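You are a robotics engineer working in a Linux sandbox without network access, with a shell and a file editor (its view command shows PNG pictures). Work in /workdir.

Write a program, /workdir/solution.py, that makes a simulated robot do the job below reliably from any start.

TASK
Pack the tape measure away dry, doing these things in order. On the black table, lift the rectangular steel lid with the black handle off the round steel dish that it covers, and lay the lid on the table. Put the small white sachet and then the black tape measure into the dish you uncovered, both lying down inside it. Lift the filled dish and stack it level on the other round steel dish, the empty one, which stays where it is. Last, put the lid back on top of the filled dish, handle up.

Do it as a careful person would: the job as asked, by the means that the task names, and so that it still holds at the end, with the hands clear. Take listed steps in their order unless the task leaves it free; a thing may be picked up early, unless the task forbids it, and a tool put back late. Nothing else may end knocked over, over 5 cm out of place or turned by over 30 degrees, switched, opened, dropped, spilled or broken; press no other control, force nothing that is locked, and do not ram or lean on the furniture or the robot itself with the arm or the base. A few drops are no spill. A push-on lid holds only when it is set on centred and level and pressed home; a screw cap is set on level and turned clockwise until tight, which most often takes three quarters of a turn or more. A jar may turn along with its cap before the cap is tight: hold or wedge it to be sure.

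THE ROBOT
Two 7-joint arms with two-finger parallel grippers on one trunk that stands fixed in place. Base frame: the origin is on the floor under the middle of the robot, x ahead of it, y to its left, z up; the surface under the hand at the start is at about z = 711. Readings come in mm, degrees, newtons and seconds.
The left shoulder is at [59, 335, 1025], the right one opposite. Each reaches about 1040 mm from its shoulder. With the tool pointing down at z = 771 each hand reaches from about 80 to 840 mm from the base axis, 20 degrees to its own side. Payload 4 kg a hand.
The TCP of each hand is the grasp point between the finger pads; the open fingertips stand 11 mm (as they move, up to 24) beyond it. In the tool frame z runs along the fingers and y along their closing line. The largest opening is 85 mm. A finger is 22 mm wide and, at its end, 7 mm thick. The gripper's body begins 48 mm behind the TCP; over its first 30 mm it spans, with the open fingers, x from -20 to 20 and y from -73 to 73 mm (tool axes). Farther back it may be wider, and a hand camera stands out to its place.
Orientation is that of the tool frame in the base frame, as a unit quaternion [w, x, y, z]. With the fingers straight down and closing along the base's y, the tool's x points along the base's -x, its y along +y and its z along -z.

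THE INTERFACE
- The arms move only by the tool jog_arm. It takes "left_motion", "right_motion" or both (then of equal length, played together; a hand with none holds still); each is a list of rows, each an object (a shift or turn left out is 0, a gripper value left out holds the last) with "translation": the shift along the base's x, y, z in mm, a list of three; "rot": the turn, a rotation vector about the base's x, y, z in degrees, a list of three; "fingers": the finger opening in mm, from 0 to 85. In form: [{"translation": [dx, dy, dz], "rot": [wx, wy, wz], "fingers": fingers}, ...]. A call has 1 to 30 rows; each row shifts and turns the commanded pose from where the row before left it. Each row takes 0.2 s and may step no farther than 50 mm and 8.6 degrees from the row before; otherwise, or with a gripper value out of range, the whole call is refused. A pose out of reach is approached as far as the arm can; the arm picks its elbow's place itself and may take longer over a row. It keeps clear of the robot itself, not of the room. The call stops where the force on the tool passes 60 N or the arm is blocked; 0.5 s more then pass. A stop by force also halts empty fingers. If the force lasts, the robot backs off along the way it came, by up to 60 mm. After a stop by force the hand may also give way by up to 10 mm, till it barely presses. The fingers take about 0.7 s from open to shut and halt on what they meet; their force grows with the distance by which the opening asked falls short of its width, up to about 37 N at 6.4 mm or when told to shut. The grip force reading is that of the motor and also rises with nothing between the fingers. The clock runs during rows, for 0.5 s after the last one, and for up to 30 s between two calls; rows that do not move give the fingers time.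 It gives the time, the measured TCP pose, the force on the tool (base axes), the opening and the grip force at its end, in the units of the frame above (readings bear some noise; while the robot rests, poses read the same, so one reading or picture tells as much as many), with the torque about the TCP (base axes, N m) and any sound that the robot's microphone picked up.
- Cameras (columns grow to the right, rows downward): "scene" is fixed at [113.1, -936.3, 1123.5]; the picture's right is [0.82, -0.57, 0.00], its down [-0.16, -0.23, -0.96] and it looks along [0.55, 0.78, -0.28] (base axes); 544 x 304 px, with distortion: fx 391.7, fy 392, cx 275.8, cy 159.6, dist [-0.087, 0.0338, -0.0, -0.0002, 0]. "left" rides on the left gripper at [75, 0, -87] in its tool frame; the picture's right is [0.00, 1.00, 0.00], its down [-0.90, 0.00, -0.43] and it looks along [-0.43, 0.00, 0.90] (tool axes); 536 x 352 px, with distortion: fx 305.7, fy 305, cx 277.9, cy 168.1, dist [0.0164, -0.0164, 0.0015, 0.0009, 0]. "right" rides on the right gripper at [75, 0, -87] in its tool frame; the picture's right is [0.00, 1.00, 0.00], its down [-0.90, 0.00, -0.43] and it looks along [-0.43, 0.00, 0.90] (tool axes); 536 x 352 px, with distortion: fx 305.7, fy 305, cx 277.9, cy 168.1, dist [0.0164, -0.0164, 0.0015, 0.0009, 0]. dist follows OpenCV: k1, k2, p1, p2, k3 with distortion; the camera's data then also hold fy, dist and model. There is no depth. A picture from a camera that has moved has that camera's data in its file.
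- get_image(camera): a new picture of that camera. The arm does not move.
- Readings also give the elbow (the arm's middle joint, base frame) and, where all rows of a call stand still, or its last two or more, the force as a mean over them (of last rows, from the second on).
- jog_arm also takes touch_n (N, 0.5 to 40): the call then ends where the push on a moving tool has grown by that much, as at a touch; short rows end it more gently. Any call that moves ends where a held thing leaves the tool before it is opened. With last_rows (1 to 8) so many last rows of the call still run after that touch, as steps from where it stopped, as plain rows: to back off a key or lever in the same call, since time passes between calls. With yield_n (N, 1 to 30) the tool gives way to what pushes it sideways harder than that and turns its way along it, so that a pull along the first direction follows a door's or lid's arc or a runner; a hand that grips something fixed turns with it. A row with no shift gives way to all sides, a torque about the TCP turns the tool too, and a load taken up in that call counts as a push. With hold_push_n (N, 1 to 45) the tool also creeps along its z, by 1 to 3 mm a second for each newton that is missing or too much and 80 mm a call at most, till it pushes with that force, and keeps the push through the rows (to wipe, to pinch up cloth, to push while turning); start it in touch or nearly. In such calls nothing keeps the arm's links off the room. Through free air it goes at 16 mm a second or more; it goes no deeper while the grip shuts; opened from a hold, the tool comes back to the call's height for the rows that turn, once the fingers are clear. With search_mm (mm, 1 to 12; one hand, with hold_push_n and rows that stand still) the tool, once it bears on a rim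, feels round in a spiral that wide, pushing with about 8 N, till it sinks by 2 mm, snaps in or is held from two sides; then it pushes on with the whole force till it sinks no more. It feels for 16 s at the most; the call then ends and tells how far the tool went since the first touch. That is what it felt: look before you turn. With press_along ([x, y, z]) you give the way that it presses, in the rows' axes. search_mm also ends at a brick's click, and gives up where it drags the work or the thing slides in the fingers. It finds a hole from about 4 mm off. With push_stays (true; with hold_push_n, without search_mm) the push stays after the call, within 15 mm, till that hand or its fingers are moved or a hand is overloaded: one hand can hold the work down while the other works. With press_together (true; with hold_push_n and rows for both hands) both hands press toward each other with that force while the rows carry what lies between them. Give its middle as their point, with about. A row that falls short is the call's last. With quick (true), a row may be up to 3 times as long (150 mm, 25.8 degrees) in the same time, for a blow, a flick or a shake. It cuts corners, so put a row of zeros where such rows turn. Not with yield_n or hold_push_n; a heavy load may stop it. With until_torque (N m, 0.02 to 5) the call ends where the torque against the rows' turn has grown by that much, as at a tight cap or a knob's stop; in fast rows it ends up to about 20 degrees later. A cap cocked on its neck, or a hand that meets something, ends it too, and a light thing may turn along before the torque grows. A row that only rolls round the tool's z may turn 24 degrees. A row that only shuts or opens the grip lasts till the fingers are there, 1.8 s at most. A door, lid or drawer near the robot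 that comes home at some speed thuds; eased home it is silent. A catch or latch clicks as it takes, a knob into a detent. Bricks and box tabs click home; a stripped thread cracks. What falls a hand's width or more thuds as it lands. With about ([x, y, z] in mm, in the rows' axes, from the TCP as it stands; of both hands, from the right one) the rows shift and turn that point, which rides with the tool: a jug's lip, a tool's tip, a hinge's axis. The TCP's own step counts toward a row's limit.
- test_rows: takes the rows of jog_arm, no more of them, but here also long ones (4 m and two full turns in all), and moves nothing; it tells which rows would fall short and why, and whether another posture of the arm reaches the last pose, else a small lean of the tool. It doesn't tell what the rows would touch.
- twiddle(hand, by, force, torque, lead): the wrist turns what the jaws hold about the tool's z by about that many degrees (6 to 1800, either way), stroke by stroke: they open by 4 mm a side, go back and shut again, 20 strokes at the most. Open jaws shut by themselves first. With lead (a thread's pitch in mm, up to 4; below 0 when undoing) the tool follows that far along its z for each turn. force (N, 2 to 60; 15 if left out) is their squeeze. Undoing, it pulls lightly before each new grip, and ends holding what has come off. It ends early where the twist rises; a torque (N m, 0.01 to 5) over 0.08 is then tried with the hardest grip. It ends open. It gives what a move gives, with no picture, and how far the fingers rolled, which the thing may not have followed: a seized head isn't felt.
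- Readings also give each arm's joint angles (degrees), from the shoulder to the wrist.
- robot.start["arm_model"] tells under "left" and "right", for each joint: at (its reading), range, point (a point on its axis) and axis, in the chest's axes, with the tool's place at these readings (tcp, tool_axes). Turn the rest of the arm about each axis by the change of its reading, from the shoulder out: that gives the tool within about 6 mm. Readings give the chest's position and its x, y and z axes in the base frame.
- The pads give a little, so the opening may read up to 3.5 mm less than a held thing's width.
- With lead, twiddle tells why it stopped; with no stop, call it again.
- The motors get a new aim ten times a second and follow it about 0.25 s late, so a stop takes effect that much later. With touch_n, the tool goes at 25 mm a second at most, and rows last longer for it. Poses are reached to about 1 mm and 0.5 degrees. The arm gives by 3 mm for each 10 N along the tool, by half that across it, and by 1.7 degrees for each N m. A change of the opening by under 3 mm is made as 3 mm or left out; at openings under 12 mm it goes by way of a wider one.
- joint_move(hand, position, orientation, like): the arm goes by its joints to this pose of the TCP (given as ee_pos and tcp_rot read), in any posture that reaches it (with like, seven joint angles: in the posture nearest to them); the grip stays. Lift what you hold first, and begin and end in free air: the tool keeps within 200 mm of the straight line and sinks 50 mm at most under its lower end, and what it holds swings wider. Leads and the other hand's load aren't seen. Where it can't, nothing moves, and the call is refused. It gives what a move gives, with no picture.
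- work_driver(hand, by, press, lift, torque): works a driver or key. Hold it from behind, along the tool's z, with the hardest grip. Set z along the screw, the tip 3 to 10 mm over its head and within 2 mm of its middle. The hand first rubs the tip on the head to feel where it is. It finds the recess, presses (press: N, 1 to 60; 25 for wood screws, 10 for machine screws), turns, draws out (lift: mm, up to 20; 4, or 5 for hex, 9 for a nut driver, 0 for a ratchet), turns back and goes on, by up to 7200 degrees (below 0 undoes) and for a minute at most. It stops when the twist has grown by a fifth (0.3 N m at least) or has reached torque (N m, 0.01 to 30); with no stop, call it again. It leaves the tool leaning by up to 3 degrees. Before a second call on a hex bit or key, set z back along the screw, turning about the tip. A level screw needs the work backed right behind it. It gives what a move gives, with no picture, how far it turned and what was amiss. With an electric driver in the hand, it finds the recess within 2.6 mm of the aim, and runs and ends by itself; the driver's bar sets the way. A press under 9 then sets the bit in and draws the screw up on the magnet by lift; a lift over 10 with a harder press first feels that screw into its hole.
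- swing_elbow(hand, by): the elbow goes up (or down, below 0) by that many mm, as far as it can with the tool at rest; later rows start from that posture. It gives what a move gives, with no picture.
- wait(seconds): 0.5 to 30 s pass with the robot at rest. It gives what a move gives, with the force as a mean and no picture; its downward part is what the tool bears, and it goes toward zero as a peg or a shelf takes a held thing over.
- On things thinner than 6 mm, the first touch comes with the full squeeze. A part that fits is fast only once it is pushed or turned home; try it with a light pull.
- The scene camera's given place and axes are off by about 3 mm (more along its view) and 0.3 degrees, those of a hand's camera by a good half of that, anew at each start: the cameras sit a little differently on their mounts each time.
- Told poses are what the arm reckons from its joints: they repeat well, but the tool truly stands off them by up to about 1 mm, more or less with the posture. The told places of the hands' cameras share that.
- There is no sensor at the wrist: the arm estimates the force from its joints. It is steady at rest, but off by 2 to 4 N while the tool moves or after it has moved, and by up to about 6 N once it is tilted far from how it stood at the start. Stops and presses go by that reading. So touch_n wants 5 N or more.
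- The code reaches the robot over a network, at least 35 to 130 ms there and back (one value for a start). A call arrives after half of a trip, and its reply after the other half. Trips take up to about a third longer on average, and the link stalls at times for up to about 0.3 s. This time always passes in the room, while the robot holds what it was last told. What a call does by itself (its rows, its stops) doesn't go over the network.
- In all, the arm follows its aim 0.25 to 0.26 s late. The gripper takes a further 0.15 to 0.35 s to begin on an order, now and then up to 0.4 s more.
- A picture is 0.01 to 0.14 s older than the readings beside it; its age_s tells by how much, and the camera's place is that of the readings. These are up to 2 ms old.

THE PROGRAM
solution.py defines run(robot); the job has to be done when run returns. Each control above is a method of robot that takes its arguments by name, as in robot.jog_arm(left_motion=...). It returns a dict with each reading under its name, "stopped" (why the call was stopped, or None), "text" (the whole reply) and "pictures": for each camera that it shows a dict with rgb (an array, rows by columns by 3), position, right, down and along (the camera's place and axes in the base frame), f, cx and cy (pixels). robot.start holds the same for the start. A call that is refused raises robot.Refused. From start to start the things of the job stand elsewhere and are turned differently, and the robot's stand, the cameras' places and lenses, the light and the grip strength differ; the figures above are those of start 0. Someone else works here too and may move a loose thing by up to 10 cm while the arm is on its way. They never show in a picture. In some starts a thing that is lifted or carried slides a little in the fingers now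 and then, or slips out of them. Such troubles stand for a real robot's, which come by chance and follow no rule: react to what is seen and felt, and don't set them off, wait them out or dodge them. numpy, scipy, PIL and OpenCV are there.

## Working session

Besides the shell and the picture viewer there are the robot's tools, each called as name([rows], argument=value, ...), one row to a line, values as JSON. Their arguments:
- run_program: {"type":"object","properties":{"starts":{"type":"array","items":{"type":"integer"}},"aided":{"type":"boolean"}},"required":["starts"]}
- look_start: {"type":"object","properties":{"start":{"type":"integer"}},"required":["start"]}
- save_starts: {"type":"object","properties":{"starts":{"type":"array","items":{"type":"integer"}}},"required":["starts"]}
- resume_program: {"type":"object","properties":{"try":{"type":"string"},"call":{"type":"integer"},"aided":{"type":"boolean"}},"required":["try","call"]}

Start 0 reads:
time: 0.0
left_ee_pos: [510.0, 187.3, 997.1]
left_tcp_rot: [0.0, 0.0, 1.0, 0.0]
left_force: [0.0, 0.0, 0.0]
left_ft_torque: [0.0, 0.0, 0.0]
left_width: 85.1
left_grasp_force: 0.0
left_joint angles: [-13.2, 33.5, -51.9, 83.1, 26.5, 76.2, 139.8]
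left_elbow: [280.0, 390.1, 1378.1]
right_ee_pos: [500.9, -212.8, 1024.7]
right_tcp_rot: [0.001, 0.001, 1.0, 0.0]
right_force: [0.0, 0.0, 0.0]
right_ft_torque: [0.0, 0.0, 0.0]
right_width: 85.1
right_grasp_force: 0.1
right_joint angles: [-19.8, 31.8, -57.8, 82.7, 27.0, 80.0, 141.3]
right_elbow: [262.0, -410.8, 1385.0]
chest position: [-0.0, 0.0, 1024.7]
chest axes: [[1.0, 0.0, 0.0], [0.0, 1.0, 0.0], [0.0, 0.0, 1.0]]
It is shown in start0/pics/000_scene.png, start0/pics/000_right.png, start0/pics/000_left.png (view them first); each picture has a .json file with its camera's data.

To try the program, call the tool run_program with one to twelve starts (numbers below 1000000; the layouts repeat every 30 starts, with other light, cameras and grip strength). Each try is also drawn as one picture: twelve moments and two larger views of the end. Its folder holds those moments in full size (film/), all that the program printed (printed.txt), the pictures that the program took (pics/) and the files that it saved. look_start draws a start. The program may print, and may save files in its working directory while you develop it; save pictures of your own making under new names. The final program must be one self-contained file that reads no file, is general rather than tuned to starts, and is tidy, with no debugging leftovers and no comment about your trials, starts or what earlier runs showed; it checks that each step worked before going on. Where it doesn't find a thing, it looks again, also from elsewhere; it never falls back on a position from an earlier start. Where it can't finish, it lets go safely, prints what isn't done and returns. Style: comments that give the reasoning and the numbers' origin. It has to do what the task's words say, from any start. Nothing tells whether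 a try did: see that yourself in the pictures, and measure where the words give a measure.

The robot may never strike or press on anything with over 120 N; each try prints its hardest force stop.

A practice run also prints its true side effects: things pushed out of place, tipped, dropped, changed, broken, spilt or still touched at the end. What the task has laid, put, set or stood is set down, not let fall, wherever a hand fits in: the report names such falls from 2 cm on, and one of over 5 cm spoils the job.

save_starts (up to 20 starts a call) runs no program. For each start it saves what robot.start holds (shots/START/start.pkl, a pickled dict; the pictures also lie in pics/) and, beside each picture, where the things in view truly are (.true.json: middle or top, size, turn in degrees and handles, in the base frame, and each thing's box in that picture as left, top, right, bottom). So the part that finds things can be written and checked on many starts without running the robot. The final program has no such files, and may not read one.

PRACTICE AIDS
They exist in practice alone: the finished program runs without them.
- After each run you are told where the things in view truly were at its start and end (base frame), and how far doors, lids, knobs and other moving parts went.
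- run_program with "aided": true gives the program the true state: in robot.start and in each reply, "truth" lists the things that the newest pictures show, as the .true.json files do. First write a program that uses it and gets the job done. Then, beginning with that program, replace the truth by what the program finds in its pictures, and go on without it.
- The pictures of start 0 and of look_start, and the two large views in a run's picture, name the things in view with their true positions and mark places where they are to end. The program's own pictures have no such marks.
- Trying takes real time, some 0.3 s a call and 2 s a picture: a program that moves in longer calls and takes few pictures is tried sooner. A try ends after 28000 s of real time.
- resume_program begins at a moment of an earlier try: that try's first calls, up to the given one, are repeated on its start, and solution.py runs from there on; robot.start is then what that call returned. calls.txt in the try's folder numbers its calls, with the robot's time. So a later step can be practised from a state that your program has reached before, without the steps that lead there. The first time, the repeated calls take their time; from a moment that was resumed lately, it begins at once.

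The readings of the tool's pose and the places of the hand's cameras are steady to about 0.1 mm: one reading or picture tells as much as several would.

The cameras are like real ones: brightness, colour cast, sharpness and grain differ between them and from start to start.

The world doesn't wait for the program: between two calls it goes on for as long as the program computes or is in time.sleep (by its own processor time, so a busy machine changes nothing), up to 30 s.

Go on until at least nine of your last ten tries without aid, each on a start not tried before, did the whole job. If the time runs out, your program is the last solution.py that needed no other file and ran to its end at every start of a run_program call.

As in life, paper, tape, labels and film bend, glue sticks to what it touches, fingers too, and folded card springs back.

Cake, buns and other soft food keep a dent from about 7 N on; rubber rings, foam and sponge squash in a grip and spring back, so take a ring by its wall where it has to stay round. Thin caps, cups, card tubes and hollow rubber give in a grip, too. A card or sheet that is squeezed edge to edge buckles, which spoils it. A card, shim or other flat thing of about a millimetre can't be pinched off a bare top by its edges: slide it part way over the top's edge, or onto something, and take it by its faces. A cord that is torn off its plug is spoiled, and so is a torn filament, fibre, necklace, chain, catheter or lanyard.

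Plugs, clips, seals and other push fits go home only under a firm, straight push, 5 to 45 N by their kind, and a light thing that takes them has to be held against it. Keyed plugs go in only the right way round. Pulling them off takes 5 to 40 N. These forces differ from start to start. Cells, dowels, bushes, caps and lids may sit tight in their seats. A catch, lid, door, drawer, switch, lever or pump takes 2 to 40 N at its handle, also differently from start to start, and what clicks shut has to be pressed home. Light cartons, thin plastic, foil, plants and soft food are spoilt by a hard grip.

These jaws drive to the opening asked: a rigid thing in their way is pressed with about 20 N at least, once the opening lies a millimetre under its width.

```bash
cd /workdir; ls -laR . | head -50; cat start0/pics/*.json; nproc; python3 -c "import cv2, scipy, numpy; print(cv2.__version__, scipy.__version__, numpy.__version__)"
```

```text
.:
total 16
drwxr-xr-x  4 agent agent 4096 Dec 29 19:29 .
drwxr-xr-x 22 root  root  4096 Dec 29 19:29 ..
drwxr-xr-x  2 agent agent 4096 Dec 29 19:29 pics
drwxr-xr-x  3 agent agent 4096 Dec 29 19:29 start0

./pics:
total 8
drwxr-xr-x 2 agent agent 4096 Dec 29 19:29 .
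drwxr-xr-x 4 agent agent 4096 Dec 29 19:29 ..

./start0:
total 12
drwxr-xr-x 3 agent agent 4096 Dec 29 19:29 .
drwxr-xr-x 4 agent agent 4096 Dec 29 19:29 ..
drwxr-xr-x 2 agent agent 4096 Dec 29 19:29 pics

./start0/pics:
total 752
drwxr-xr-x 2 agent agent   4096 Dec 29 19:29 .
drwxr-xr-x 3 agent agent   4096 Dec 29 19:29 ..
-rw-r--r-- 1 agent agent    271 Jan  1  1970 000_left.json
-rw-r--r-- 1 agent agent 232856 Jan  1  1970 000_left.png
-rw-r--r-- 1 agent agent    272 Jan  1  1970 000_right.json
-rw-r--r-- 1 agent agent 263185 Jan  1  1970 000_right.png
-rw-r--r-- 1 agent agent    272 Jan  1  1970 000_scene.json
-rw-r--r-- 1 agent agent 247442 Jan  1  1970 000_scene.png
{"position": [435.0, 186.7, 1084.5], "right": [0.001, 1.0, -0.001], "down": [0.9025, -0.0004, 0.4307], "along": [0.4307, -0.0013, -0.9025], "f": 305.7, "cx": 277.9, "cy": 168.1, "fy": 305.0, "dist": [0.0164, -0.0164, 0.0015, 0.0009, 0], "model": "radial", "age_s": 0.052}{"position": [426.2, -213.7, 1111.7], "right": [0.002, 1.0, 0.0001], "down": [0.9018, -0.0019, 0.4323], "along": [0.4323, -0.0008, -0.9018], "f": 305.7, "cx": 277.9, "cy": 168.1, "fy": 305.0, "dist": [0.0164, -0.0164, 0.0015, 0.0009, 0], "model": "radial", "age_s": 0.029}{"position": [113.1, -936.3, 1123.5], "right": [0.8181, -0.575, 0.0], "down": [-0.1637, -0.2329, -0.9586], "along": [0.5513, 0.7843, -0.2846], "f": 391.7, "cx": 275.8, "cy": 159.6, "fy": 392.0, "dist": [-0.087, 0.0338, -0.0, -0.0002, 0], "model": "radial", "age_s": 0.074}2
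4.12.0 1.16.1 2.3.5
```

View /workdir/start0/pics/000_scene.png

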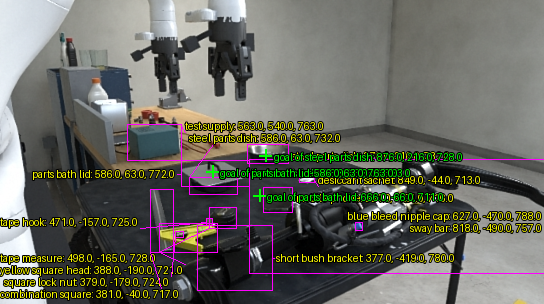

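View /workdir/start0/pics/000_right.png

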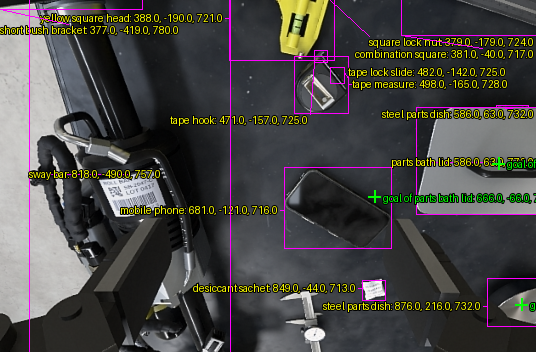

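View /workdir/start0/pics/000_left.png

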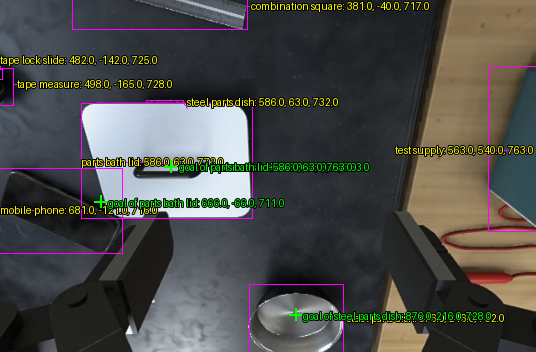

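save_starts(starts=[0,1,2,3,4,5,6,7,8,9,10,11,12,13,14,15,16,17,18,19])

```text
shots/0: start.pkl, pics/000_scene.true.json, pics/000_right.true.json, pics/000_left.true.json
shots/1: start.pkl, pics/000_scene.true.json, pics/000_right.true.json, pics/000_left.true.json
shots/2: start.pkl, pics/000_scene.true.json, pics/000_right.true.json, pics/000_left.true.json
shots/3: start.pkl, pics/000_scene.true.json, pics/000_right.true.json, pics/000_left.true.json
shots/4: start.pkl, pics/000_scene.true.json, pics/000_right.true.json, pics/000_left.true.json
shots/5: start.pkl, pics/000_scene.true.json, pics/000_right.true.json, pics/000_left.true.json
shots/6: start.pkl, pics/000_scene.true.json, pics/000_right.true.json, pics/000_left.true.json
shots/7: start.pkl, pics/000_scene.true.json, pics/000_right.true.json, pics/000_left.true.json
shots/8: start.pkl, pics/000_scene.true.json, pics/000_right.true.json, pics/000_left.true.json
shots/9: start.pkl, pics/000_scene.true.json, pics/000_right.true.json, pics/000_left.true.json
shots/10: start.pkl, pics/000_scene.true.json, pics/000_right.true.json, pics/000_left.true.json
shots/11: start.pkl, pics/000_scene.true.json, pics/000_right.true.json, pics/000_left.true.json
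shots/12: start.pkl, pics/000_scene.true.json, pics/000_right.true.json, pics/000_left.true.json
shots/13: start.pkl, pics/000_scene.true.json, pics/000_right.true.json, pics/000_left.true.json
shots/14: start.pkl, pics/000_scene.true.json, pics/000_right.true.json, pics/000_left.true.json
shots/15: start.pkl, pics/000_scene.true.json, pics/000_right.true.json, pics/000_left.true.json
shots/16: start.pkl, pics/000_scene.true.json, pics/000_right.true.json, pics/000_left.true.json
shots/17: start.pkl, pics/000_scene.true.json, pics/000_right.true.json, pics/000_left.true.json
shots/18: start.pkl, pics/000_scene.true.json, pics/000_right.true.json, pics/000_left.true.json
shots/19: start.pkl, pics/000_scene.true.json, pics/000_right.true.json, pics/000_left.true.json
```

save_starts(starts=[20,21,22,23,24,25,26,27,28,29])

```text
shots/20: start.pkl, pics/000_scene.true.json, pics/000_right.true.json, pics/000_left.true.json
shots/21: start.pkl, pics/000_scene.true.json, pics/000_right.true.json, pics/000_left.true.json
shots/22: start.pkl, pics/000_scene.true.json, pics/000_right.true.json, pics/000_left.true.json
shots/23: start.pkl, pics/000_scene.true.json, pics/000_right.true.json, pics/000_left.true.json
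shots/24: start.pkl, pics/000_scene.true.json, pics/000_right.true.json, pics/000_left.true.json
shots/25: start.pkl, pics/000_scene.true.json, pics/000_right.true.json, pics/000_left.true.json
shots/26: start.pkl, pics/000_scene.true.json, pics/000_right.true.json, pics/000_left.true.json
shots/27: start.pkl, pics/000_scene.true.json, pics/000_right.true.json, pics/000_left.true.json
shots/28: start.pkl, pics/000_scene.true.json, pics/000_right.true.json, pics/000_left.true.json
shots/29: start.pkl, pics/000_scene.true.json, pics/000_right.true.json, pics/000_left.true.json
```

```bash
cd /workdir; ls -R shots/0; for f in shots/0/pics/*.true.json; do echo $f; cat $f; echo; done; python3 -c "
import pickle
d=pickle.load(open('shots/0/start.pkl','rb'))
for k,v in d.items():
    if k=='pictures':
        for c,p in v.items():
            print(c,{a:(b if a!='rgb' else b.shape) for a,b in p.items()})
    else: print(k,repr(v))
"
```

```text
shots/0:
pics
start.pkl

shots/0/pics:
000_left.json
000_left.png
000_left.true.json
000_right.json
000_right.png
000_right.true.json
000_scene.json
000_scene.png
000_scene.true.json
shots/0/pics/000_left.true.json
{"time_s": 0.0, "things": [{"name": "parts bath lid", "centre": [586.0, 63.0, 772.0], "size": [182.0, 147.0, 38.0], "yaw": 90.0, "tilt": 0, "foot_top_z": [753.0, 791.0], "box": [81, 103, 252, 218]}, {"name": "black card table", "top": [666.0, -66.0, 711.0], "size": [800.0, 800.0], "yaw": 90.0}, {"name": "desiccant sachet", "centre": [849.0, -44.0, 713.0], "size": [32.0, 40.0, 4.0], "yaw": 109.0, "tilt": 0, "foot_top_z": [711.0, 715.0]}, {"name": "steel parts dish", "centre": [586.0, 63.0, 732.0], "size": [150.0, 146.0, 42.0], "yaw": 90.0, "tilt": 0, "foot_top_z": [711.0, 753.0], "box": [146, 100, 183, 103]}, {"name": "tape measure",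 "centre": [498.0, -165.0, 728.0], "size": [56.0, 54.0, 33.0], "yaw": -138.0, "tilt": 0, "foot_top_z": [711.0, 744.0], "box": [-6, 68, 13, 105]}, {"name": "steel parts dish", "centre": [876.0, 216.0, 732.0], "size": [150.0, 146.0, 42.0], "yaw": -48.0, "tilt": 0, "foot_top_z": [711.0, 753.0], "box": [249, 284, 343, 356]}, {"name": "tape hook", "centre": [471.0, -157.0, 725.0], "handles": [[456.0, -162.0, 725.0]], "moves": "slides", "axis": [-0.74, -0.67, 0.0], "now": -0.0, "shut_open": [0.0, 210.0]}, {"name": "tape lock slide", "centre": [482.0, -142.0, 725.0], "handles": [[481.0, -141.0, 725.0]], "moves": "slides", "axis": [-0.74, -0.67, 0.0], "now": 0.0, "shut_open": [0.0, 6.0], "box": [-6, 69, 2, 79]}, {"name": "yellow square head", "centre": [388.0, -190.0, 721.0], "handles": [[429.0, -177.0, 724.0]], "moves": "slides", "axis": [0.25, 0.97, -0.03], "now": -0.0, "shut_open": [-20.0, 301.0]}, {"name": "square lock nut", "centre": [379.0, -179.0, 724.0], "handles": [[379.0, -179.0, 724.0]], "moves": "turns", "axis": [-0.96, 0.27, 0.0], "pivot": [372.0, -177.0, 724.0], "now": 180.0, "shut_open": [0.0, 180.0]}, {"name": "short bush bracket", "centre": [377.0, -419.0, 780.0], "handles": [[390.0, -499.0, 843.0]], "moves": "turns", "axis": [-0.99, -0.16, 0.0], "pivot": [377.0, -420.0, 766.0], "now": 0.0, "shut_open": [0.0, 45.0]}, {"name": "mobile phone", "centre": [681.0, -121.0, 716.0], "size": [158.0, 77.0, 11.0], "yaw": 57.0, "tilt": 0, "foot_top_z": [711.0, 722.0], "box": [-1, 168, 122, 253]}, {"name": "combination square", "centre": [381.0, -40.0, 717.0], "size": [394.0, 24.0, 2.0], "yaw": 76.0, "tilt": 1, "foot_top_z": [711.0, 723.0], "box": [72, -18, 247, 29]}, {"name": "blue bleed nipple cap", "centre": [627.0, -470.0, 788.0], "size": [15.0, 15.0, 16.0], "yaw": 99.0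, "tilt": 0, "foot_top_z": [780.0, 796.0]}, {"name": "sway bar", "centre": [818.0, -490.0, 757.0], "size": [398.0, 954.0, 173.0], "yaw": 99.0, "tilt": 0, "foot_top_z": [671.0, 844.0]}, {"name": "test supply", "centre": [563.0, 540.0, 763.0], "size": [136.0, 166.0, 104.0], "yaw": 90.0, "tilt": 0, "foot_top_z": [711.0, 815.0], "box": [488, 66, 564, 231]}]}
shots/0/pics/000_right.true.json
{"time_s": 0.0, "things": [{"name": "parts bath lid", "centre": [586.0, 63.0, 772.0], "size": [182.0, 147.0, 38.0], "yaw": 90.0, "tilt": 0, "foot_top_z": [753.0, 791.0], "box": [416, 107, 564, 214]}, {"name": "black card table", "top": [666.0, -66.0, 711.0], "size": [800.0, 800.0], "yaw": 90.0}, {"name": "desiccant sachet", "centre": [849.0, -44.0, 713.0], "size": [32.0, 40.0, 4.0], "yaw": 109.0, "tilt": 0, "foot_top_z": [711.0, 715.0], "box": [362, 280, 385, 300]}, {"name": "steel parts dish", "centre": [586.0, 63.0, 732.0], "size": [150.0, 146.0, 42.0], "yaw": 90.0, "tilt": 0, "foot_top_z": [711.0, 753.0], "box": [496, 105, 528, 107]}, {"name": "tape measure", "centre": [498.0, -165.0, 728.0], "size": [56.0, 54.0, 33.0], "yaw": -138.0, "tilt": 0, "foot_top_z": [711.0, 744.0], "box": [294, 56, 348, 113]}, {"name": "steel parts dish", "centre": [876.0, 216.0, 732.0], "size": [150.0, 146.0, 42.0], "yaw": -48.0, "tilt": 0, "foot_top_z": [711.0, 753.0], "box": [487, 278, 564, 326]}, {"name": "tape hook", "centre": [471.0, -157.0, 725.0], "handles": [[456.0, -162.0, 725.0]], "moves": "slides", "axis": [-0.74, -0.67, 0.0], "now": -0.0, "shut_open": [0.0, 210.0], "box": [314, 50, 327, 62]}, {"name": "tape lock slide", "centre": [482.0, -142.0, 725.0], "handles": [[481.0, -141.0, 725.0]], "moves": "slides", "axis": [-0.74, -0.67, 0.0], "now": 0.0, "shut_open": [0.0, 6.0], "box": [330, 67, 344, 83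]}, {"name": "yellow square head", "centre": [388.0, -190.0, 721.0], "handles": [[429.0, -177.0, 724.0]], "moves": "slides", "axis": [0.25, 0.97, -0.03], "now": -0.0, "shut_open": [-20.0, 301.0], "box": [229, -18, 334, 60]}, {"name": "square lock nut", "centre": [379.0, -179.0, 724.0], "handles": [[379.0, -179.0, 724.0]], "moves": "turns", "axis": [-0.96, 0.27, 0.0], "pivot": [372.0, -177.0, 724.0], "now": 180.0, "shut_open": [0.0, 180.0], "box": [303, -18, 315, -14]}, {"name": "short bush bracket", "centre": [377.0, -419.0, 780.0], "handles": [[390.0, -499.0, 843.0]], "moves": "turns", "axis": [-0.99, -0.16, 0.0], "pivot": [377.0, -420.0, 766.0], "now": 0.0, "shut_open": [0.0, 45.0], "box": [-5, -18, 142, 9]}, {"name": "mobile phone", "centre": [681.0, -121.0, 716.0], "size": [158.0, 77.0, 11.0], "yaw": 57.0, "tilt": 0, "foot_top_z": [711.0, 722.0], "box": [284, 167, 391, 248]}, {"name": "combination square", "centre": [381.0, -40.0, 717.0], "size": [394.0, 24.0, 2.0], "yaw": 76.0, "tilt": 1, "foot_top_z": [711.0, 723.0], "box": [401, -18, 563, 35]}, {"name": "blue bleed nipple cap", "centre": [627.0, -470.0, 788.0], "size": [15.0, 15.0, 16.0], "yaw": 99.0, "tilt": 0, "foot_top_z": [780.0, 796.0]}, {"name": "sway bar", "centre": [818.0, -490.0, 757.0], "size": [398.0, 954.0, 173.0], "yaw": 99.0, "tilt": 0, "foot_top_z": [671.0, 844.0], "box": [29, -5, 230, 355]}, {"name": "test supply", "centre": [563.0, 540.0, 763.0], "size": [136.0, 166.0, 104.0], "yaw": 90.0, "tilt": 0, "foot_top_z": [711.0, 815.0]}]}
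shots/0/pics/000_scene.true.json
{"time_s": 0.0, "things": [{"name": "parts bath lid", "centre": [586.0, 63.0, 772.0], "size": [182.0, 147.0, 38.0], "yaw": 90.0, "tilt": 0, "foot_top_z": [753.0, 791.0], "box": [181, 160, 249, 186]}, {"name": "black card table", "top": [666.0, -66.0, 711.0], "size": [800.0, 800.0], "yaw": 90.0}, {"name": "desiccant sachet", "centre": [849.0, -44.0, 713.0], "size": [32.0, 40.0, 4.0], "yaw": 109.0, "tilt": 0, "foot_top_z": [711.0, 715.0], "box": [299, 177, 314, 182]}, {"name": "steel parts dish", "centre": [586.0, 63.0, 732.0], "size": [150.0, 146.0, 42.0], "yaw": 90.0, "tilt": 0, "foot_top_z": [711.0, 753.0], "box": [189, 177, 237, 194]}, {"name": "tape measure", "centre": [498.0, -165.0, 728.0], "size": [56.0, 54.0, 33.0], "yaw": -138.0, "tilt": 0, "foot_top_z": [711.0, 744.0], "box": [209, 207, 236, 228]}, {"name": "steel parts dish", "centre": [876.0, 216.0, 732.0], "size": [150.0, 146.0, 42.0], "yaw": -48.0, "tilt": 0, "foot_top_z": [711.0, 753.0], "box": [247, 144, 288, 163]}, {"name": "tape hook", "centre": [471.0, -157.0, 725.0], "handles": [[456.0, -162.0, 725.0]], "moves": "slides", "axis": [-0.74, -0.67, 0.0], "now": -0.0, "shut_open": [0.0, 210.0], "box": [206, 218, 212, 225]}, {"name": "tape lock slide", "centre": [482.0, -142.0, 725.0], "handles": [[481.0, -141.0, 725.0]], "moves": "slides", "axis": [-0.74, -0.67, 0.0], "now": 0.0, "shut_open": [0.0, 6.0]}, {"name": "yellow square head", "centre": [388.0, -190.0, 721.0], "handles": [[429.0, -177.0, 724.0]], "moves": "slides", "axis": [0.25, 0.97, -0.03], "now": -0.0, "shut_open": [-20.0, 301.0], "box": [159, 223, 217, 252]}, {"name": "square lock nut", "centre": [379.0, -179.0, 724.0], "handles": [[379.0, -179.0, 724.0]], "moves": "turns", "axis": [-0.96, 0.27, 0.0], "pivot":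 [372.0, -177.0, 724.0], "now": 180.0, "shut_open": [0.0, 180.0], "box": [175, 231, 183, 237]}, {"name": "short bush bracket", "centre": [377.0, -419.0, 780.0], "handles": [[390.0, -499.0, 843.0]], "moves": "turns", "axis": [-0.99, -0.16, 0.0], "pivot": [377.0, -420.0, 766.0], "now": 0.0, "shut_open": [0.0, 45.0], "box": [197, 225, 272, 290]}, {"name": "mobile phone", "centre": [681.0, -121.0, 716.0], "size": [158.0, 77.0, 11.0], "yaw": 57.0, "tilt": 0, "foot_top_z": [711.0, 722.0], "box": [263, 187, 292, 212]}, {"name": "combination square", "centre": [381.0, -40.0, 717.0], "size": [394.0, 24.0, 2.0], "yaw": 76.0, "tilt": 1, "foot_top_z": [711.0, 723.0], "box": [150, 189, 173, 252]}, {"name": "blue bleed nipple cap", "centre": [627.0, -470.0, 788.0], "size": [15.0, 15.0, 16.0], "yaw": 99.0, "tilt": 0, "foot_top_z": [780.0, 796.0], "box": [355, 222, 362, 230]}, {"name": "sway bar", "centre": [818.0, -490.0, 757.0], "size": [398.0, 954.0, 173.0], "yaw": 99.0, "tilt": 0, "foot_top_z": [671.0, 844.0], "box": [249, 159, 562, 273]}, {"name": "test supply", "centre": [563.0, 540.0, 763.0], "size": [136.0, 166.0, 104.0], "yaw": 90.0, "tilt": 0, "foot_top_z": [711.0, 815.0], "box": [127, 124, 181, 160]}]}
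stopped None
text 'time: 0.0\nleft_ee_pos: [510.0, 187.3, 997.1]\nleft_tcp_rot: [0.0, 0.0, 1.0, 0.0]\nleft_force: [0.0, 0.0, 0.0]\nleft_ft_torque: [0.0, 0.0, 0.0]\nleft_width: 85.1\nleft_grasp_force: 0.0\nleft_joint angles: [-13.2, 33.5, -51.9, 83.1, 26.5, 76.2, 139.8]\nleft_elbow: [280.0, 390.1, 1378.1]\nright_ee_pos: [500.9, -212.8, 1024.7]\nright_tcp_rot: [0.001, 0.001, 1.0, 0.0]\nright_force: [0.0, 0.0, 0.0]\nright_ft_torque: [0.0, 0.0, 0.0]\nright_width: 85.1\nright_grasp_force: 0.1\nright_joint angles: [-19.8, 31.8, -57.8, 82.7, 27.0, 80.0, 141.3]\nright_elbow: [262.0, -410.8, 1385.0]\nchest position: [-0.0, 0.0, 1024.7]\nchest axes: [[1.0, 0.0, 0.0], [0.0, 1.0, 0.0], [0.0, 0.0, 1.0]]'
time 0.0
left_ee_pos [510.0, 187.3, 997.1]
left_tcp_rot [0.0, 0.0, 1.0, 0.0]
left_force [0.0, 0.0, 0.0]
left_ft_torque [0.0, 0.0, 0.0]
left_width 85.1
left_grasp_force 0.0
left_joint angles [-13.2, 33.5, -51.9, 83.1, 26.5, 76.2, 139.8]
left_elbow [280.0, 390.1, 1378.1]
right_ee_pos [500.9, -212.8, 1024.7]
right_tcp_rot [0.001, 0.001, 1.0, 0.0]
right_force [0.0, 0.0, 0.0]
right_ft_torque [0.0, 0.0, 0.0]
right_width 85.1
right_grasp_force 0.1
right_joint angles [-19.8, 31.8, -57.8, 82.7, 27.0, 80.0, 141.3]
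right_elbow [262.0, -410.8, 1385.0]
chest position [-0.0, 0.0, 1024.7]
chest axes [[1.0, 0.0, 0.0], [0.0, 1.0, 0.0], [0.0, 0.0, 1.0]]
scene {'position': array([ 113.1, -936.3, 1123.5]), 'right': array([ 0.8181, -0.575 ,  0.    ]), 'down': array([-0.1637, -0.2329, -0.9586]), 'along': array([ 0.5513,  0.7843, -0.2846]), 'f': 391.7, 'cx': 275.8, 'cy': 159.6, 'fy': 392.0, 'dist': array([-0.087 ,  0.0338, -0.    , -0.0002,  0.    ]), 'model': 'radial', 'age_s': 0.074, 'rgb': (304, 544, 3)}
right {'position': array([ 426.2, -213.7, 1111.7]), 'right': array([2.e-03, 1.e+00, 1.e-04]), 'down': array([ 0.9018, -0.0019,  0.4323]), 'along': array([ 4.323e-01, -8.000e-04, -9.018e-01]), 'f': 305.7, 'cx': 277.9, 'cy': 168.1, 'fy': 305.0, 'dist': array([ 0.0164, -0.0164,  0.0015,  0.0009,  0.    ]), 'model': 'radial', 'age_s': 0.029, 'rgb': (352, 536, 3)}
left {'position': array([ 435. ,  186.7, 1084.5]), 'right': array([ 0.001,  1.   , -0.001]), 'down': array([ 9.025e-01, -4.000e-04,  4.307e-01]), 'along': array([ 0.4307, -0.0013, -0.9025]), 'f': 305.7, 'cx': 277.9, 'cy': 168.1, 'fy': 305.0, 'dist': array([ 0.0164, -0.0164,  0.0015,  0.0009,  0.    ]), 'model': 'radial', 'age_s': 0.052, 'rgb': (352, 536, 3)}
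arm_model {'left': {'at': [-13.24, 33.49, -51.86, 83.07, 26.54, 76.2, 139.75], 'range': [[-175.0, 175.0], [-126.0, 126.0], [-175.0, 175.0], [2.0, 145.0], [-175.0, 175.0], [-117.0, 117.0], [-175.0, 175.0]], 'point': [[60.0, 330.0, -128.4], [58.8, 335.2, 0.0], [170.3, 368.0, 175.5], [280.1, 389.8, 353.7], [431.5, 254.2, 306.9], [509.9, 187.6, 281.8], [509.9, 187.3, 114.3]], 'axis': [[0.0, 0.0, -1.0], [-0.229, 0.9734, 0.0], [0.5371, 0.1263, 0.834], [0.4971, 0.7513, -0.434], [0.7413, -0.6277, -0.2376], [0.6462, 0.7632, 0.0001], [0.0008, -0.0005, -1.0]], 'slides': [False, False, False, False, False, False, False], 'tcp': [510.0, 187.3, -27.7], 'tool_axes': [[-1.0, 0.0002, -0.0008], [0.0002, 1.0, -0.0005], [0.0008, -0.0005, -1.0]]}, 'right': {'at': [-19.8, 31.81, -57.82, 82.74, 26.98, 80.02, 141.26], 'range': [[-175.0, 175.0], [-126.0, 126.0], [-175.0, 175.0], [2.0, 145.0], [-175.0, 175.0], [-117.0, 117.0], [-175.0, 175.0]], 'point': [[60.0, -330.0, -128.4], [58.2, -335.1, 0.0], [160.4, -378.6, 178.8], [261.6, -411.4, 360.4], [418.8, -278.4, 327.6], [500.2, -213.1, 309.5], [500.5, -212.9, 142.0]], 'axis': [[0.0, 0.0, 1.0], [0.3387, 0.9409, 0.0], [-0.496, 0.1786, -0.8498], [-0.4964, 0.7447, 0.4462], [-0.7695, -0.6154, 0.171], [-0.6247, 0.7809, -0.001], [-0.0024, -0.0007, 1.0]], 'slides': [False, False, False, False, False, False, False], 'tcp': [500.8, -212.8, 0.0], 'tool_axes': [[-1.0, 0.0014, -0.0024], [0.0014, 1.0, 0.0007], [0.0024, 0.0007, -1.0]]}}
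```

```bash
cd /workdir; mkdir -p dev; cat > dev/table.py <<'E'
import json,pickle,collections
names=collections.Counter()
for s in range(30):
    th=json.load(open(f'shots/{s}/pics/000_left.true.json'))['things']
    d=pickle.load(open(f'shots/{s}/start.pkl','rb'))
    print('---',s,'L',d['left_ee_pos'],d['left_tcp_rot'],'R',d['right_ee_pos'],'chest',d['chest position'], 'scene',d['pictures']['scene']['position'])
    for t in th:
        names[t['name']]+=1
        if 'moves' in t: continue
        print('   %-24s'%t['name'],t.get('centre',t.get('top')),t['size'],t['yaw'],t.get('tilt'))
print(names)
E
python3 dev/table.py | cut -c1-170
```

```text
--- 0 L [510.0, 187.3, 997.1] [0.0, 0.0, 1.0, 0.0] R [500.9, -212.8, 1024.7] chest [-0.0, 0.0, 1024.7] scene [ 113.1 -936.3 1123.5]
   parts bath lid           [586.0, 63.0, 772.0] [182.0, 147.0, 38.0] 90.0 0
   black card table         [666.0, -66.0, 711.0] [800.0, 800.0] 90.0 None
   desiccant sachet         [849.0, -44.0, 713.0] [32.0, 40.0, 4.0] 109.0 0
   steel parts dish         [586.0, 63.0, 732.0] [150.0, 146.0, 42.0] 90.0 0
   tape measure             [498.0, -165.0, 728.0] [56.0, 54.0, 33.0] -138.0 0
   steel parts dish         [876.0, 216.0, 732.0] [150.0, 146.0, 42.0] -48.0 0
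   mobile phone             [681.0, -121.0, 716.0] [158.0, 77.0, 11.0] 57.0 0
   combination square       [381.0, -40.0, 717.0] [394.0, 24.0, 2.0] 76.0 1
   blue bleed nipple cap    [627.0, -470.0, 788.0] [15.0, 15.0, 16.0] 99.0 0
   sway bar                 [818.0, -490.0, 757.0] [398.0, 954.0, 173.0] 99.0 0
   test supply              [563.0, 540.0, 763.0] [136.0, 166.0, 104.0] 90.0 0
--- 1 L [478.0, 258.5, 996.1] [0.0, 0.0, 1.0, 0.0] R [505.6, -197.3, 1034.4] chest [0.1, -0.1, 1024.8] scene [  914.8 -1009.1  1247.4]
   parts bath lid           [536.0, 63.0, 772.0] [182.0, 147.0, 38.0] 90.0 0
   black card table         [616.0, -66.0, 711.0] [800.0, 800.0] 90.0 None
   desiccant sachet         [844.0, 206.0, 713.0] [32.0, 40.0, 4.0] -13.0 0
   steel parts dish         [536.0, 63.0, 732.0] [150.0, 146.0, 42.0] 90.0 0
   tape measure             [487.0, -159.0, 728.0] [56.0, 54.0, 33.0] 117.0 0
   steel parts dish         [638.0, 280.0, 732.0] [150.0, 146.0, 42.0] 24.0 0
   mobile phone             [631.0, -121.0, 716.0] [158.0, 77.0, 11.0] 57.0 0
   test supply              [513.0, 540.0, 763.0] [136.0, 166.0, 104.0] 90.0 0
   blue bleed nipple cap    [577.0, -470.0, 788.0] [15.0, 15.0, 16.0] 99.0 0
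   sway bar                 [768.0, -490.0, 757.0] [398.0, 954.0, 173.0] 99.0 0
   combination square       [331.0, -40.0, 717.0] [394.0, 24.0, 2.0] 76.0 1
--- 2 L [494.1, 225.6, 1055.4] [0.0, 0.0, 1.0, 0.0] R [428.9, -165.6, 1062.8] chest [-0.0, -0.1, 1024.8] scene [1421.5 -636.6 1239.9]
   parts bath lid           [536.0, 63.0, 772.0] [182.0, 147.0, 38.0] 90.0 0
   black card table         [616.0, -66.0, 711.0] [800.0, 800.0] 90.0 None
   desiccant sachet         [759.0, 11.0, 713.0] [32.0, 40.0, 4.0] 169.0 0
   steel parts dish         [536.0, 63.0, 732.0] [150.0, 146.0, 42.0] 90.0 0
   tape measure             [469.0, -102.0, 728.0] [56.0, 54.0, 33.0] -138.0 0
   steel parts dish         [860.0, 174.0, 732.0] [150.0, 146.0, 42.0] -101.0 0
   combination square       [331.0, -40.0, 717.0] [394.0, 24.0, 2.0] 76.0 1
   mobile phone             [631.0, -121.0, 716.0] [158.0, 77.0, 11.0] 57.0 0
   test supply              [513.0, 540.0, 763.0] [136.0, 166.0, 104.0] 90.0 0
--- 3 L [529.5, 263.5, 988.7] [0.0, -0.001, 1.0, 0.0] R [520.4, -157.0, 1028.0] chest [-0.0, 0.0, 1024.7] scene [1188.5 -866.5 1116.6]
   parts bath lid           [536.0, 114.0, 772.0] [182.0, 147.0, 38.0] 90.0 0
   black card table         [616.0, -16.0, 711.0] [800.0, 800.0] 90.0 None
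   desiccant sachet         [943.0, 81.0, 713.0] [32.0, 40.0, 4.0] -141.0 0
   steel parts dish         [536.0, 114.0, 732.0] [150.0, 146.0, 42.0] 90.0 0
   tape measure             [456.0, -119.0, 728.0] [56.0, 54.0, 33.0] 7.0 0
   steel parts dish         [711.0, 142.0, 732.0] [150.0, 146.0, 42.0] -13.0 0
   mobile phone             [632.0, -71.0, 716.0] [158.0, 77.0, 11.0] 57.0 0
   blue bleed nipple cap    [577.0, -420.0, 788.0] [15.0, 15.0, 16.0] 99.0 0
   sway bar                 [769.0, -440.0, 757.0] [398.0, 954.0, 173.0] 99.0 0
   test supply              [513.0, 590.0, 763.0] [136.0, 166.0, 104.0] 90.0 0
   combination square       [331.0, 10.0, 717.0] [394.0, 24.0, 2.0] 76.0 1
--- 4 L [500.7, 212.1, 981.0] [0.001, -0.001, 1.0, 0.0] R [523.8, -146.6, 972.9] chest [-0.1, 0.1, 1024.7] scene [1619.8 -394.2 1163.6]
   parts bath lid           [586.0, 64.0, 772.0] [182.0, 147.0, 38.0] 90.0 0
   black card table         [666.0, -66.0, 711.0] [800.0, 800.0] 90.0 None
   desiccant sachet         [912.0, -19.0, 713.0] [32.0, 40.0, 4.0] 39.0 0
   steel parts dish         [586.0, 64.0, 732.0] [150.0, 146.0, 42.0] 90.0 0
   tape measure             [495.0, -71.0, 728.0] [56.0, 54.0, 33.0] 134.0 0
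   steel parts dish         [772.0, 164.0, 732.0] [150.0, 146.0, 42.0] 60.0 0
   mobile phone             [682.0, -121.0, 716.0] [158.0, 77.0, 11.0] 57.0 0
   combination square       [381.0, -40.0, 717.0] [394.0, 24.0, 2.0] 76.0 1
   test supply              [563.0, 540.0, 763.0] [136.0, 166.0, 104.0] 90.0 0
   sway bar                 [819.0, -490.0, 757.0] [398.0, 954.0, 173.0] 99.0 0
--- 5 L [480.9, 343.5, 1002.0] [0.001, -0.002, 1.0, 0.0] R [442.4, -126.5, 1039.8] chest [-0.0, -0.0, 1024.7] scene [1128.1 -875.6 1289.6]
   parts bath lid           [586.0, 114.0, 772.0] [182.0, 147.0, 38.0] 90.0 0
   black card table         [666.0, -16.0, 711.0] [800.0, 800.0] 90.0 None
   desiccant sachet         [811.0, 92.0, 713.0] [32.0, 40.0, 4.0] 44.0 0
   steel parts dish         [586.0, 114.0, 732.0] [150.0, 146.0, 42.0] 90.0 0
   tape measure             [482.0, -36.0, 728.0] [56.0, 54.0, 33.0] -93.0 0
   steel parts dish         [946.0, 238.0, 732.0] [150.0, 146.0, 42.0] -80.0 0
   test supply              [563.0, 590.0, 763.0] [136.0, 166.0, 104.0] 90.0 0
   combination square       [381.0, 10.0, 717.0] [394.0, 24.0, 2.0] 76.0 1
   mobile phone             [682.0, -71.0, 716.0] [158.0, 77.0, 11.0] 57.0 0
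   test supply plug         [417.0, 720.0, 811.0] [36.0, 40.0, 43.0] 90.0 90Traceback (most recent call last):
  File "/workdir/dev/table.py", line 10, in <module>
    print('   %-24s'%t['name'],t.get('centre',t.get('top')),t['size'],t['yaw'],t.get('tilt'))
                                                            ~^^^^^^^^
KeyError: 'size'
```

```bash
cd /workdir; cat > dev/table.py <<'E'
import json,pickle,collections,numpy as np
names=collections.Counter()
for s in range(30):
    th=json.load(open(f'shots/{s}/pics/000_left.true.json'))['things']
    d=pickle.load(open(f'shots/{s}/start.pkl','rb'))
    g=lambda n:[t for t in th if t['name']==n]
    for t in th: names[t['name']]+=1
    lid=g('parts bath lid')[0]
    f=lambda t:'(%4d %4d %4d)'%(t['centre'][0],t['centre'][1],t['yaw'])
    ds=sorted(g('steel parts dish'),key=lambda t:abs(t['centre'][0]-lid['centre'][0])+abs(t['centre'][1]-lid['centre'][1]))
    print('%2d'%s,'tab',g('black card table')[0]['top'],'lid',f(lid),'d',[f(t) for t in ds[1:]],'sa',[f(t) for t in g('desiccant sachet')],'tape',[f(t) for t in g('tape measure')],'ph',[f(t) for t in g('mobile phone')], np.round(d['pictures']['scene']['position']))
print(names)
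E
python3 dev/table.py
cat > dev/sheet.py <<'E'
import pickle,cv2,numpy as np,sys
def sheet(ss,name):
    rows=[]
    for s in ss:
        d=pickle.load(open(f'shots/{s}/start.pkl','rb'))['pictures']
        ims=[]
        for c in ['scene','right','left']:
            im=np.zeros((352,544,3),np.uint8); a=d[c]['rgb']; im[:a.shape[0],:a.shape[1]]=a; ims.append(im)
        r=np.hstack(ims); cv2.putText(r,str(s),(5,345),0,1,(255,255,0),2); rows.append(r)
    cv2.imwrite(name,np.vstack(rows)[:,:,::-1])
for i in range(0,30,4): sheet(range(i,min(30,i+4)),f'dev/sheet{i}.png')
E
python3 dev/sheet.py
```

```text
 0 tab [666.0, -66.0, 711.0] lid ( 586   63   90) d ['( 876  216  -48)'] sa ['( 849  -44  109)'] tape ['( 498 -165 -138)'] ph ['( 681 -121   57)'] [ 113. -936. 1124.]
 1 tab [616.0, -66.0, 711.0] lid ( 536   63   90) d ['( 638  280   24)'] sa ['( 844  206  -13)'] tape ['( 487 -159  117)'] ph ['( 631 -121   57)'] [  915. -1009.  1247.]
 2 tab [616.0, -66.0, 711.0] lid ( 536   63   90) d ['( 860  174 -101)'] sa ['( 759   11  169)'] tape ['( 469 -102 -138)'] ph ['( 631 -121   57)'] [1422. -637. 1240.]
 3 tab [616.0, -16.0, 711.0] lid ( 536  114   90) d ['( 711  142  -13)'] sa ['( 943   81 -141)'] tape ['( 456 -119    7)'] ph ['( 632  -71   57)'] [1188. -866. 1117.]
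 4 tab [666.0, -66.0, 711.0] lid ( 586   64   90) d ['( 772  164   60)'] sa ['( 912  -19   39)'] tape ['( 495  -71  134)'] ph ['( 682 -121   57)'] [1620. -394. 1164.]
 5 tab [666.0, -16.0, 711.0] lid ( 586  114   90) d ['( 946  238  -80)'] sa ['( 811   92   44)'] tape ['( 482  -36  -93)'] ph ['( 682  -71   57)'] [1128. -876. 1290.]
 6 tab [666.0, -66.0, 711.0] lid ( 586   64   90) d ['( 535  276   65)'] sa ['( 898  115  130)'] tape ['( 507 -135  118)'] ph ['( 682 -121   57)'] [  421. -1072.  1106.]
 7 tab [734.0, 166.0, 711.0] lid ( 814   36  -90) d ['( 472 -103  -61)'] sa ['( 380  142  -15)'] tape ['( 876  175   22)'] ph ['( 719  221 -123)'] [ 234. 1043. 1248.]
 8 tab [716.0, -16.0, 711.0] lid ( 636  113   90) d ['( 884  275   59)'] sa ['( 943   71   56)'] tape ['( 593  -35  -81)'] ph ['( 731  -71   57)'] [1487. -611. 1275.]
 9 tab [666.0, -66.0, 711.0] lid ( 586   64   90) d ['( 886  169 -156)'] sa ['( 725  112  155)'] tape ['( 485 -129  -86)'] ph ['( 682 -121   57)'] [1689.   14. 1077.]
10 tab [734.0, 166.0, 711.0] lid ( 814   36  -90) d ['( 757 -193 -115)'] sa ['( 432  -49   69)'] tape ['( 886  244 -116)'] ph ['( 719  221 -123)'] [  13.  858. 1207.]
11 tab [684.0, 216.0, 711.0] lid ( 764   86  -90) d ['( 559 -148   -8)'] sa ['( 323  173  140)'] tape ['( 856  265  -88)'] ph [] [  -2.  965. 1172.]
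12 tab [716.0, -66.0, 711.0] lid ( 636   64   90) d ['( 853  269  -19)'] sa ['( 968  -29 -160)'] tape ['( 564 -102   25)'] ph ['( 732 -121   57)'] [  535. -1044.  1242.]
13 tab [734.0, 166.0, 711.0] lid ( 814   36  -90) d ['( 611  -64  -75)'] sa ['( 435    7  113)'] tape ['( 857  235 -168)'] ph [] [1330.  977. 1188.]
14 tab [666.0, -66.0, 711.0] lid ( 586   64   90) d ['( 582  277  -31)'] sa ['( 968  170  -56)'] tape ['( 495  -88   17)'] ph ['( 682 -121   57)'] [  921. -1395.  1258.]
15 tab [616.0, -66.0, 711.0] lid ( 536   64   90) d ['( 848  220    4)'] sa ['( 805  100   29)'] tape ['( 472 -114 -163)'] ph ['( 632 -121   57)'] [1418. -644. 1234.]
16 tab [734.0, 166.0, 711.0] lid ( 814   36  -90) d ['( 457 -173 -160)'] sa ['( 545   63  156)'] tape ['( 856  179  100)'] ph [] [1248. 1027. 1112.]
17 tab [666.0, -66.0, 711.0] lid ( 586   64   90) d ['( 923  234  -39)'] sa ['( 745  176  -85)'] tape ['( 493 -115 -120)'] ph ['( 682 -121   57)'] [1607. -215. 1320.]
18 tab [616.0, -66.0, 711.0] lid ( 536   63   90) d ['( 859  173 -163)'] sa ['( 712  191  178)'] tape ['( 465 -132  124)'] ph ['( 631 -121   57)'] [  746. -1036.  1295.]
19 tab [666.0, -16.0, 711.0] lid ( 586  114   90) d ['( 624  313  -83)'] sa ['( 878   82  126)'] tape ['( 529  -56 -121)'] ph ['( 682  -71   57)'] [  717. -1009.  1267.]
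20 tab [616.0, -66.0, 711.0] lid ( 536   63   90) d ['( 603  291  175)'] sa ['( 891  162   81)'] tape ['( 465 -168 -156)'] ph ['( 631 -121   57)'] [1131. -942. 1147.]
21 tab [666.0, -66.0, 711.0] lid ( 586   63   90) d ['( 953  228  123)'] sa ['( 850  -41   19)'] tape ['( 530 -154  139)'] ph ['( 681 -121   57)'] [1767. -771. 1384.]
22 tab [716.0, -66.0, 711.0] lid ( 636   63   90) d ['( 876  285  -66)'] sa ['( 988  133  -19)'] tape ['( 586 -143  109)'] ph ['( 731 -121   57)'] [1266.  834. 1153.]
23 tab [616.0, -66.0, 711.0] lid ( 536   64   90) d ['( 660  310    0)'] sa ['( 787   91  120)'] tape ['( 439  -88  167)'] ph ['( 632 -121   57)'] [  170. -1005.  1122.]
24 tab [734.0, 167.0, 711.0] lid ( 814   37  -90) d ['( 448 -119   66)'] sa ['( 561   60  -15)'] tape ['( 910  176  -79)'] ph [] [1140. 1107. 1130.]
25 tab [666.0, -16.0, 711.0] lid ( 586  114   90) d ['( 928  230   -5)'] sa ['( 736   49  -90)'] tape ['( 540  -50  167)'] ph ['( 682  -71   57)'] [1452. -600. 1261.]
26 tab [666.0, -66.0, 711.0] lid ( 586   63   90) d ['( 937  216  131)'] sa ['( 884   16  143)'] tape ['( 505 -145   89)'] ph ['( 681 -121   57)'] [1655. -912. 1400.]
27 tab [666.0, -16.0, 711.0] lid ( 586  113   90) d ['( 942  209   82)'] sa ['( 701  163  149)'] tape ['( 545  -41  -20)'] ph ['( 681  -71   57)'] [  890. -1022.  1137.]
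28 tab [616.0, -66.0, 711.0] lid ( 536   63   90) d ['( 746  217 -178)'] sa ['( 968  103  -84)'] tape ['( 449  -65   23)'] ph ['( 631 -121   57)'] [  222. -1006.  1207.]
29 tab [616.0, -16.0, 711.0] lid ( 536  114   90) d ['( 740  206 -104)'] sa ['( 769    5 -141)'] tape ['( 472  -90  -59)'] ph ['( 632  -71   57)'] [ 277. -985. 1186.]
Counter({'steel parts dish': 60, 'parts bath lid': 30, 'black card table': 30, 'desiccant sachet': 30, 'tape measure': 30, 'mobile phone': 26, 'tape hook': 24, 'yellow square head': 24, 'test supply': 24, 'short bush bracket': 23, 'combination square': 22, 'tape lock slide': 20, 'sway bar': 20, 'loom connector': 15, 'square lock nut': 13, 'blue bleed nipple cap': 13, 'red test probe': 9, 'loom tail': 8, 'test supply plug': 6, 'caliper slider': 6, 'caliper lock screw': 6, 'dial caliper': 6, 'caliper thumb wheel': 6, 'long bush bracket': 6, 'phone power key': 6, 'phone volume key': 5, 'test supply cord': 2, 'test supply power key': 1})
```

View /workdir/dev/sheet0.png

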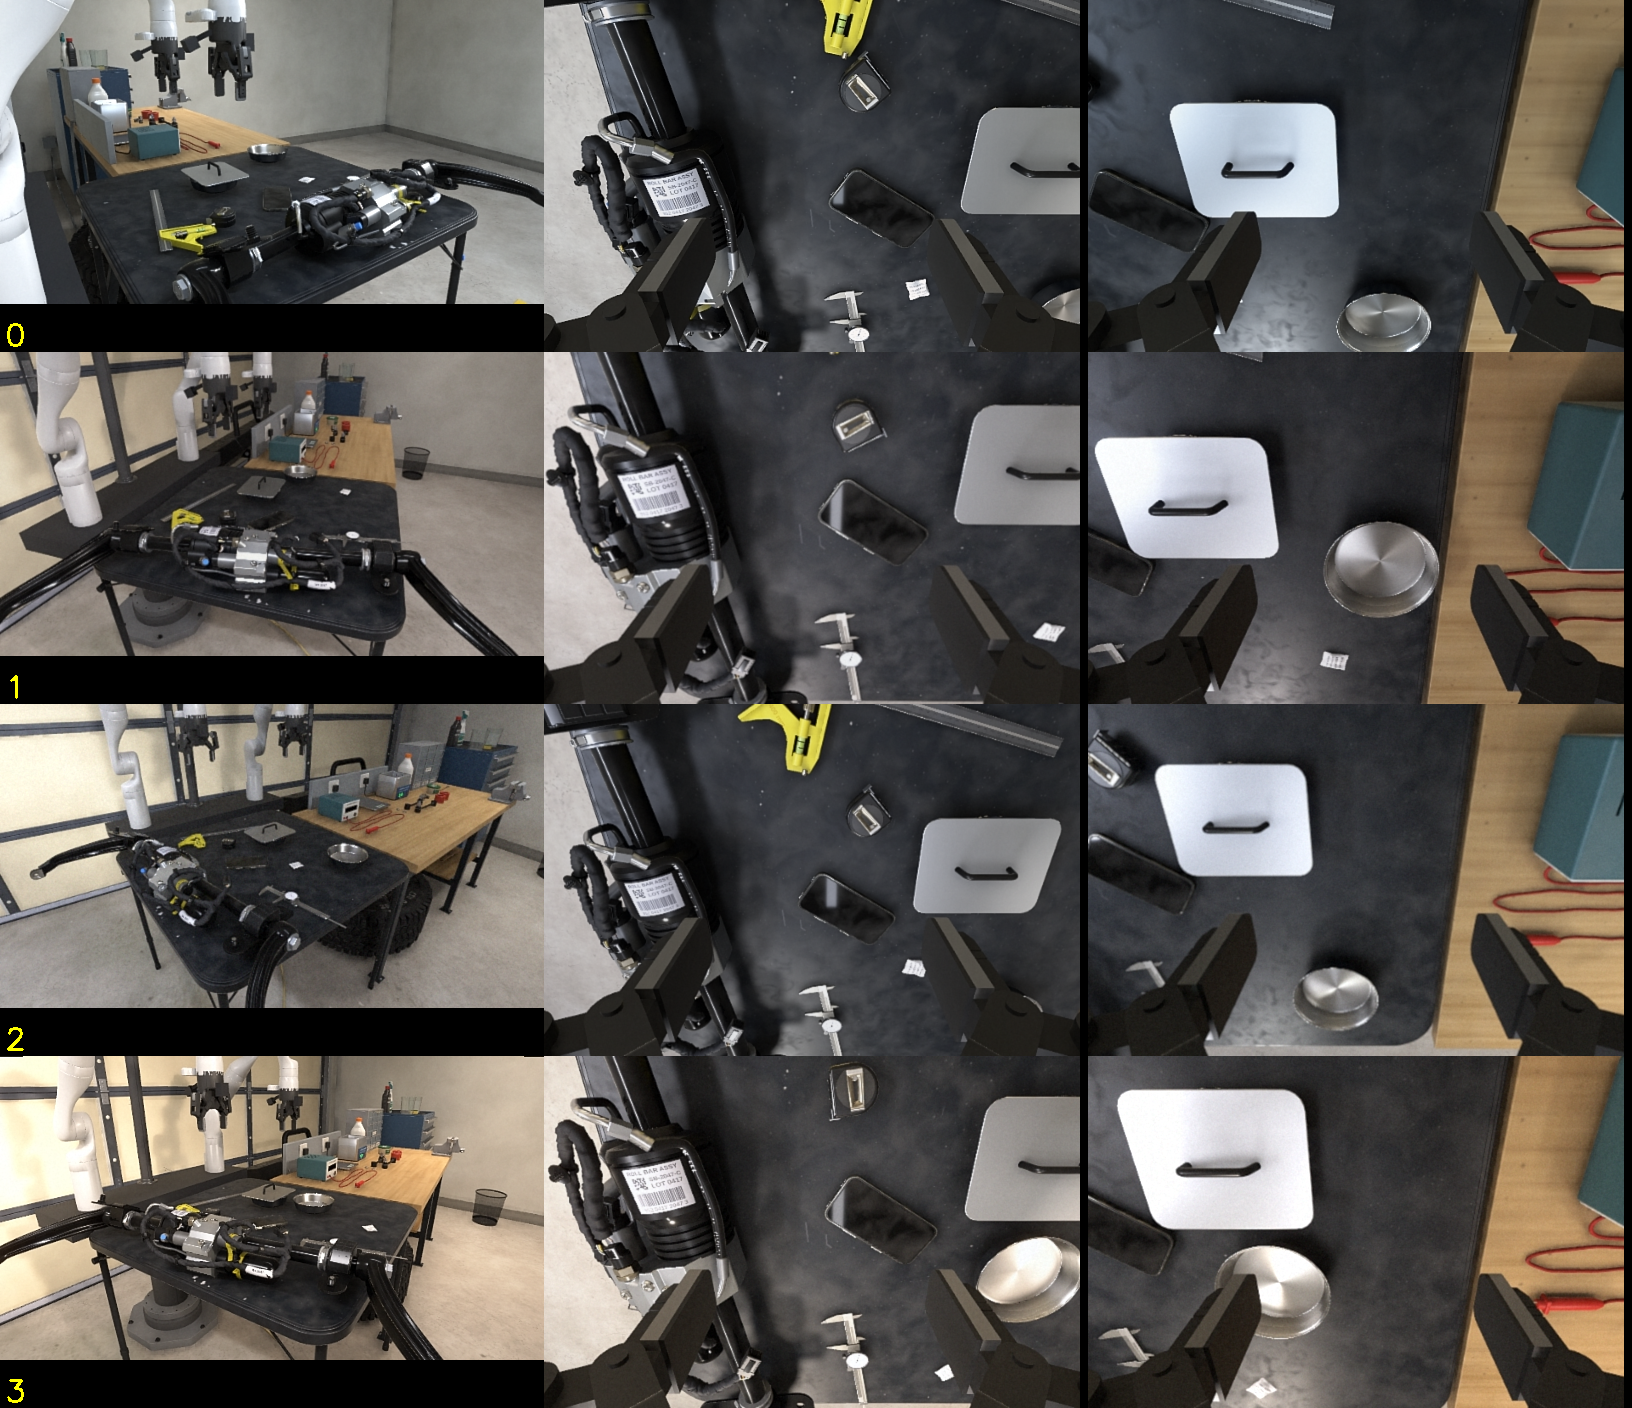

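```bash
cd /workdir; python3 - <<'E'
exec(open('dev/sheet.py').read().split('for i in range')[0])
sheet([7,10,11,13],'dev/sheetA.png')
sheet([16,24,22,12],'dev/sheetB.png')
E
```

```text
(no output)
```

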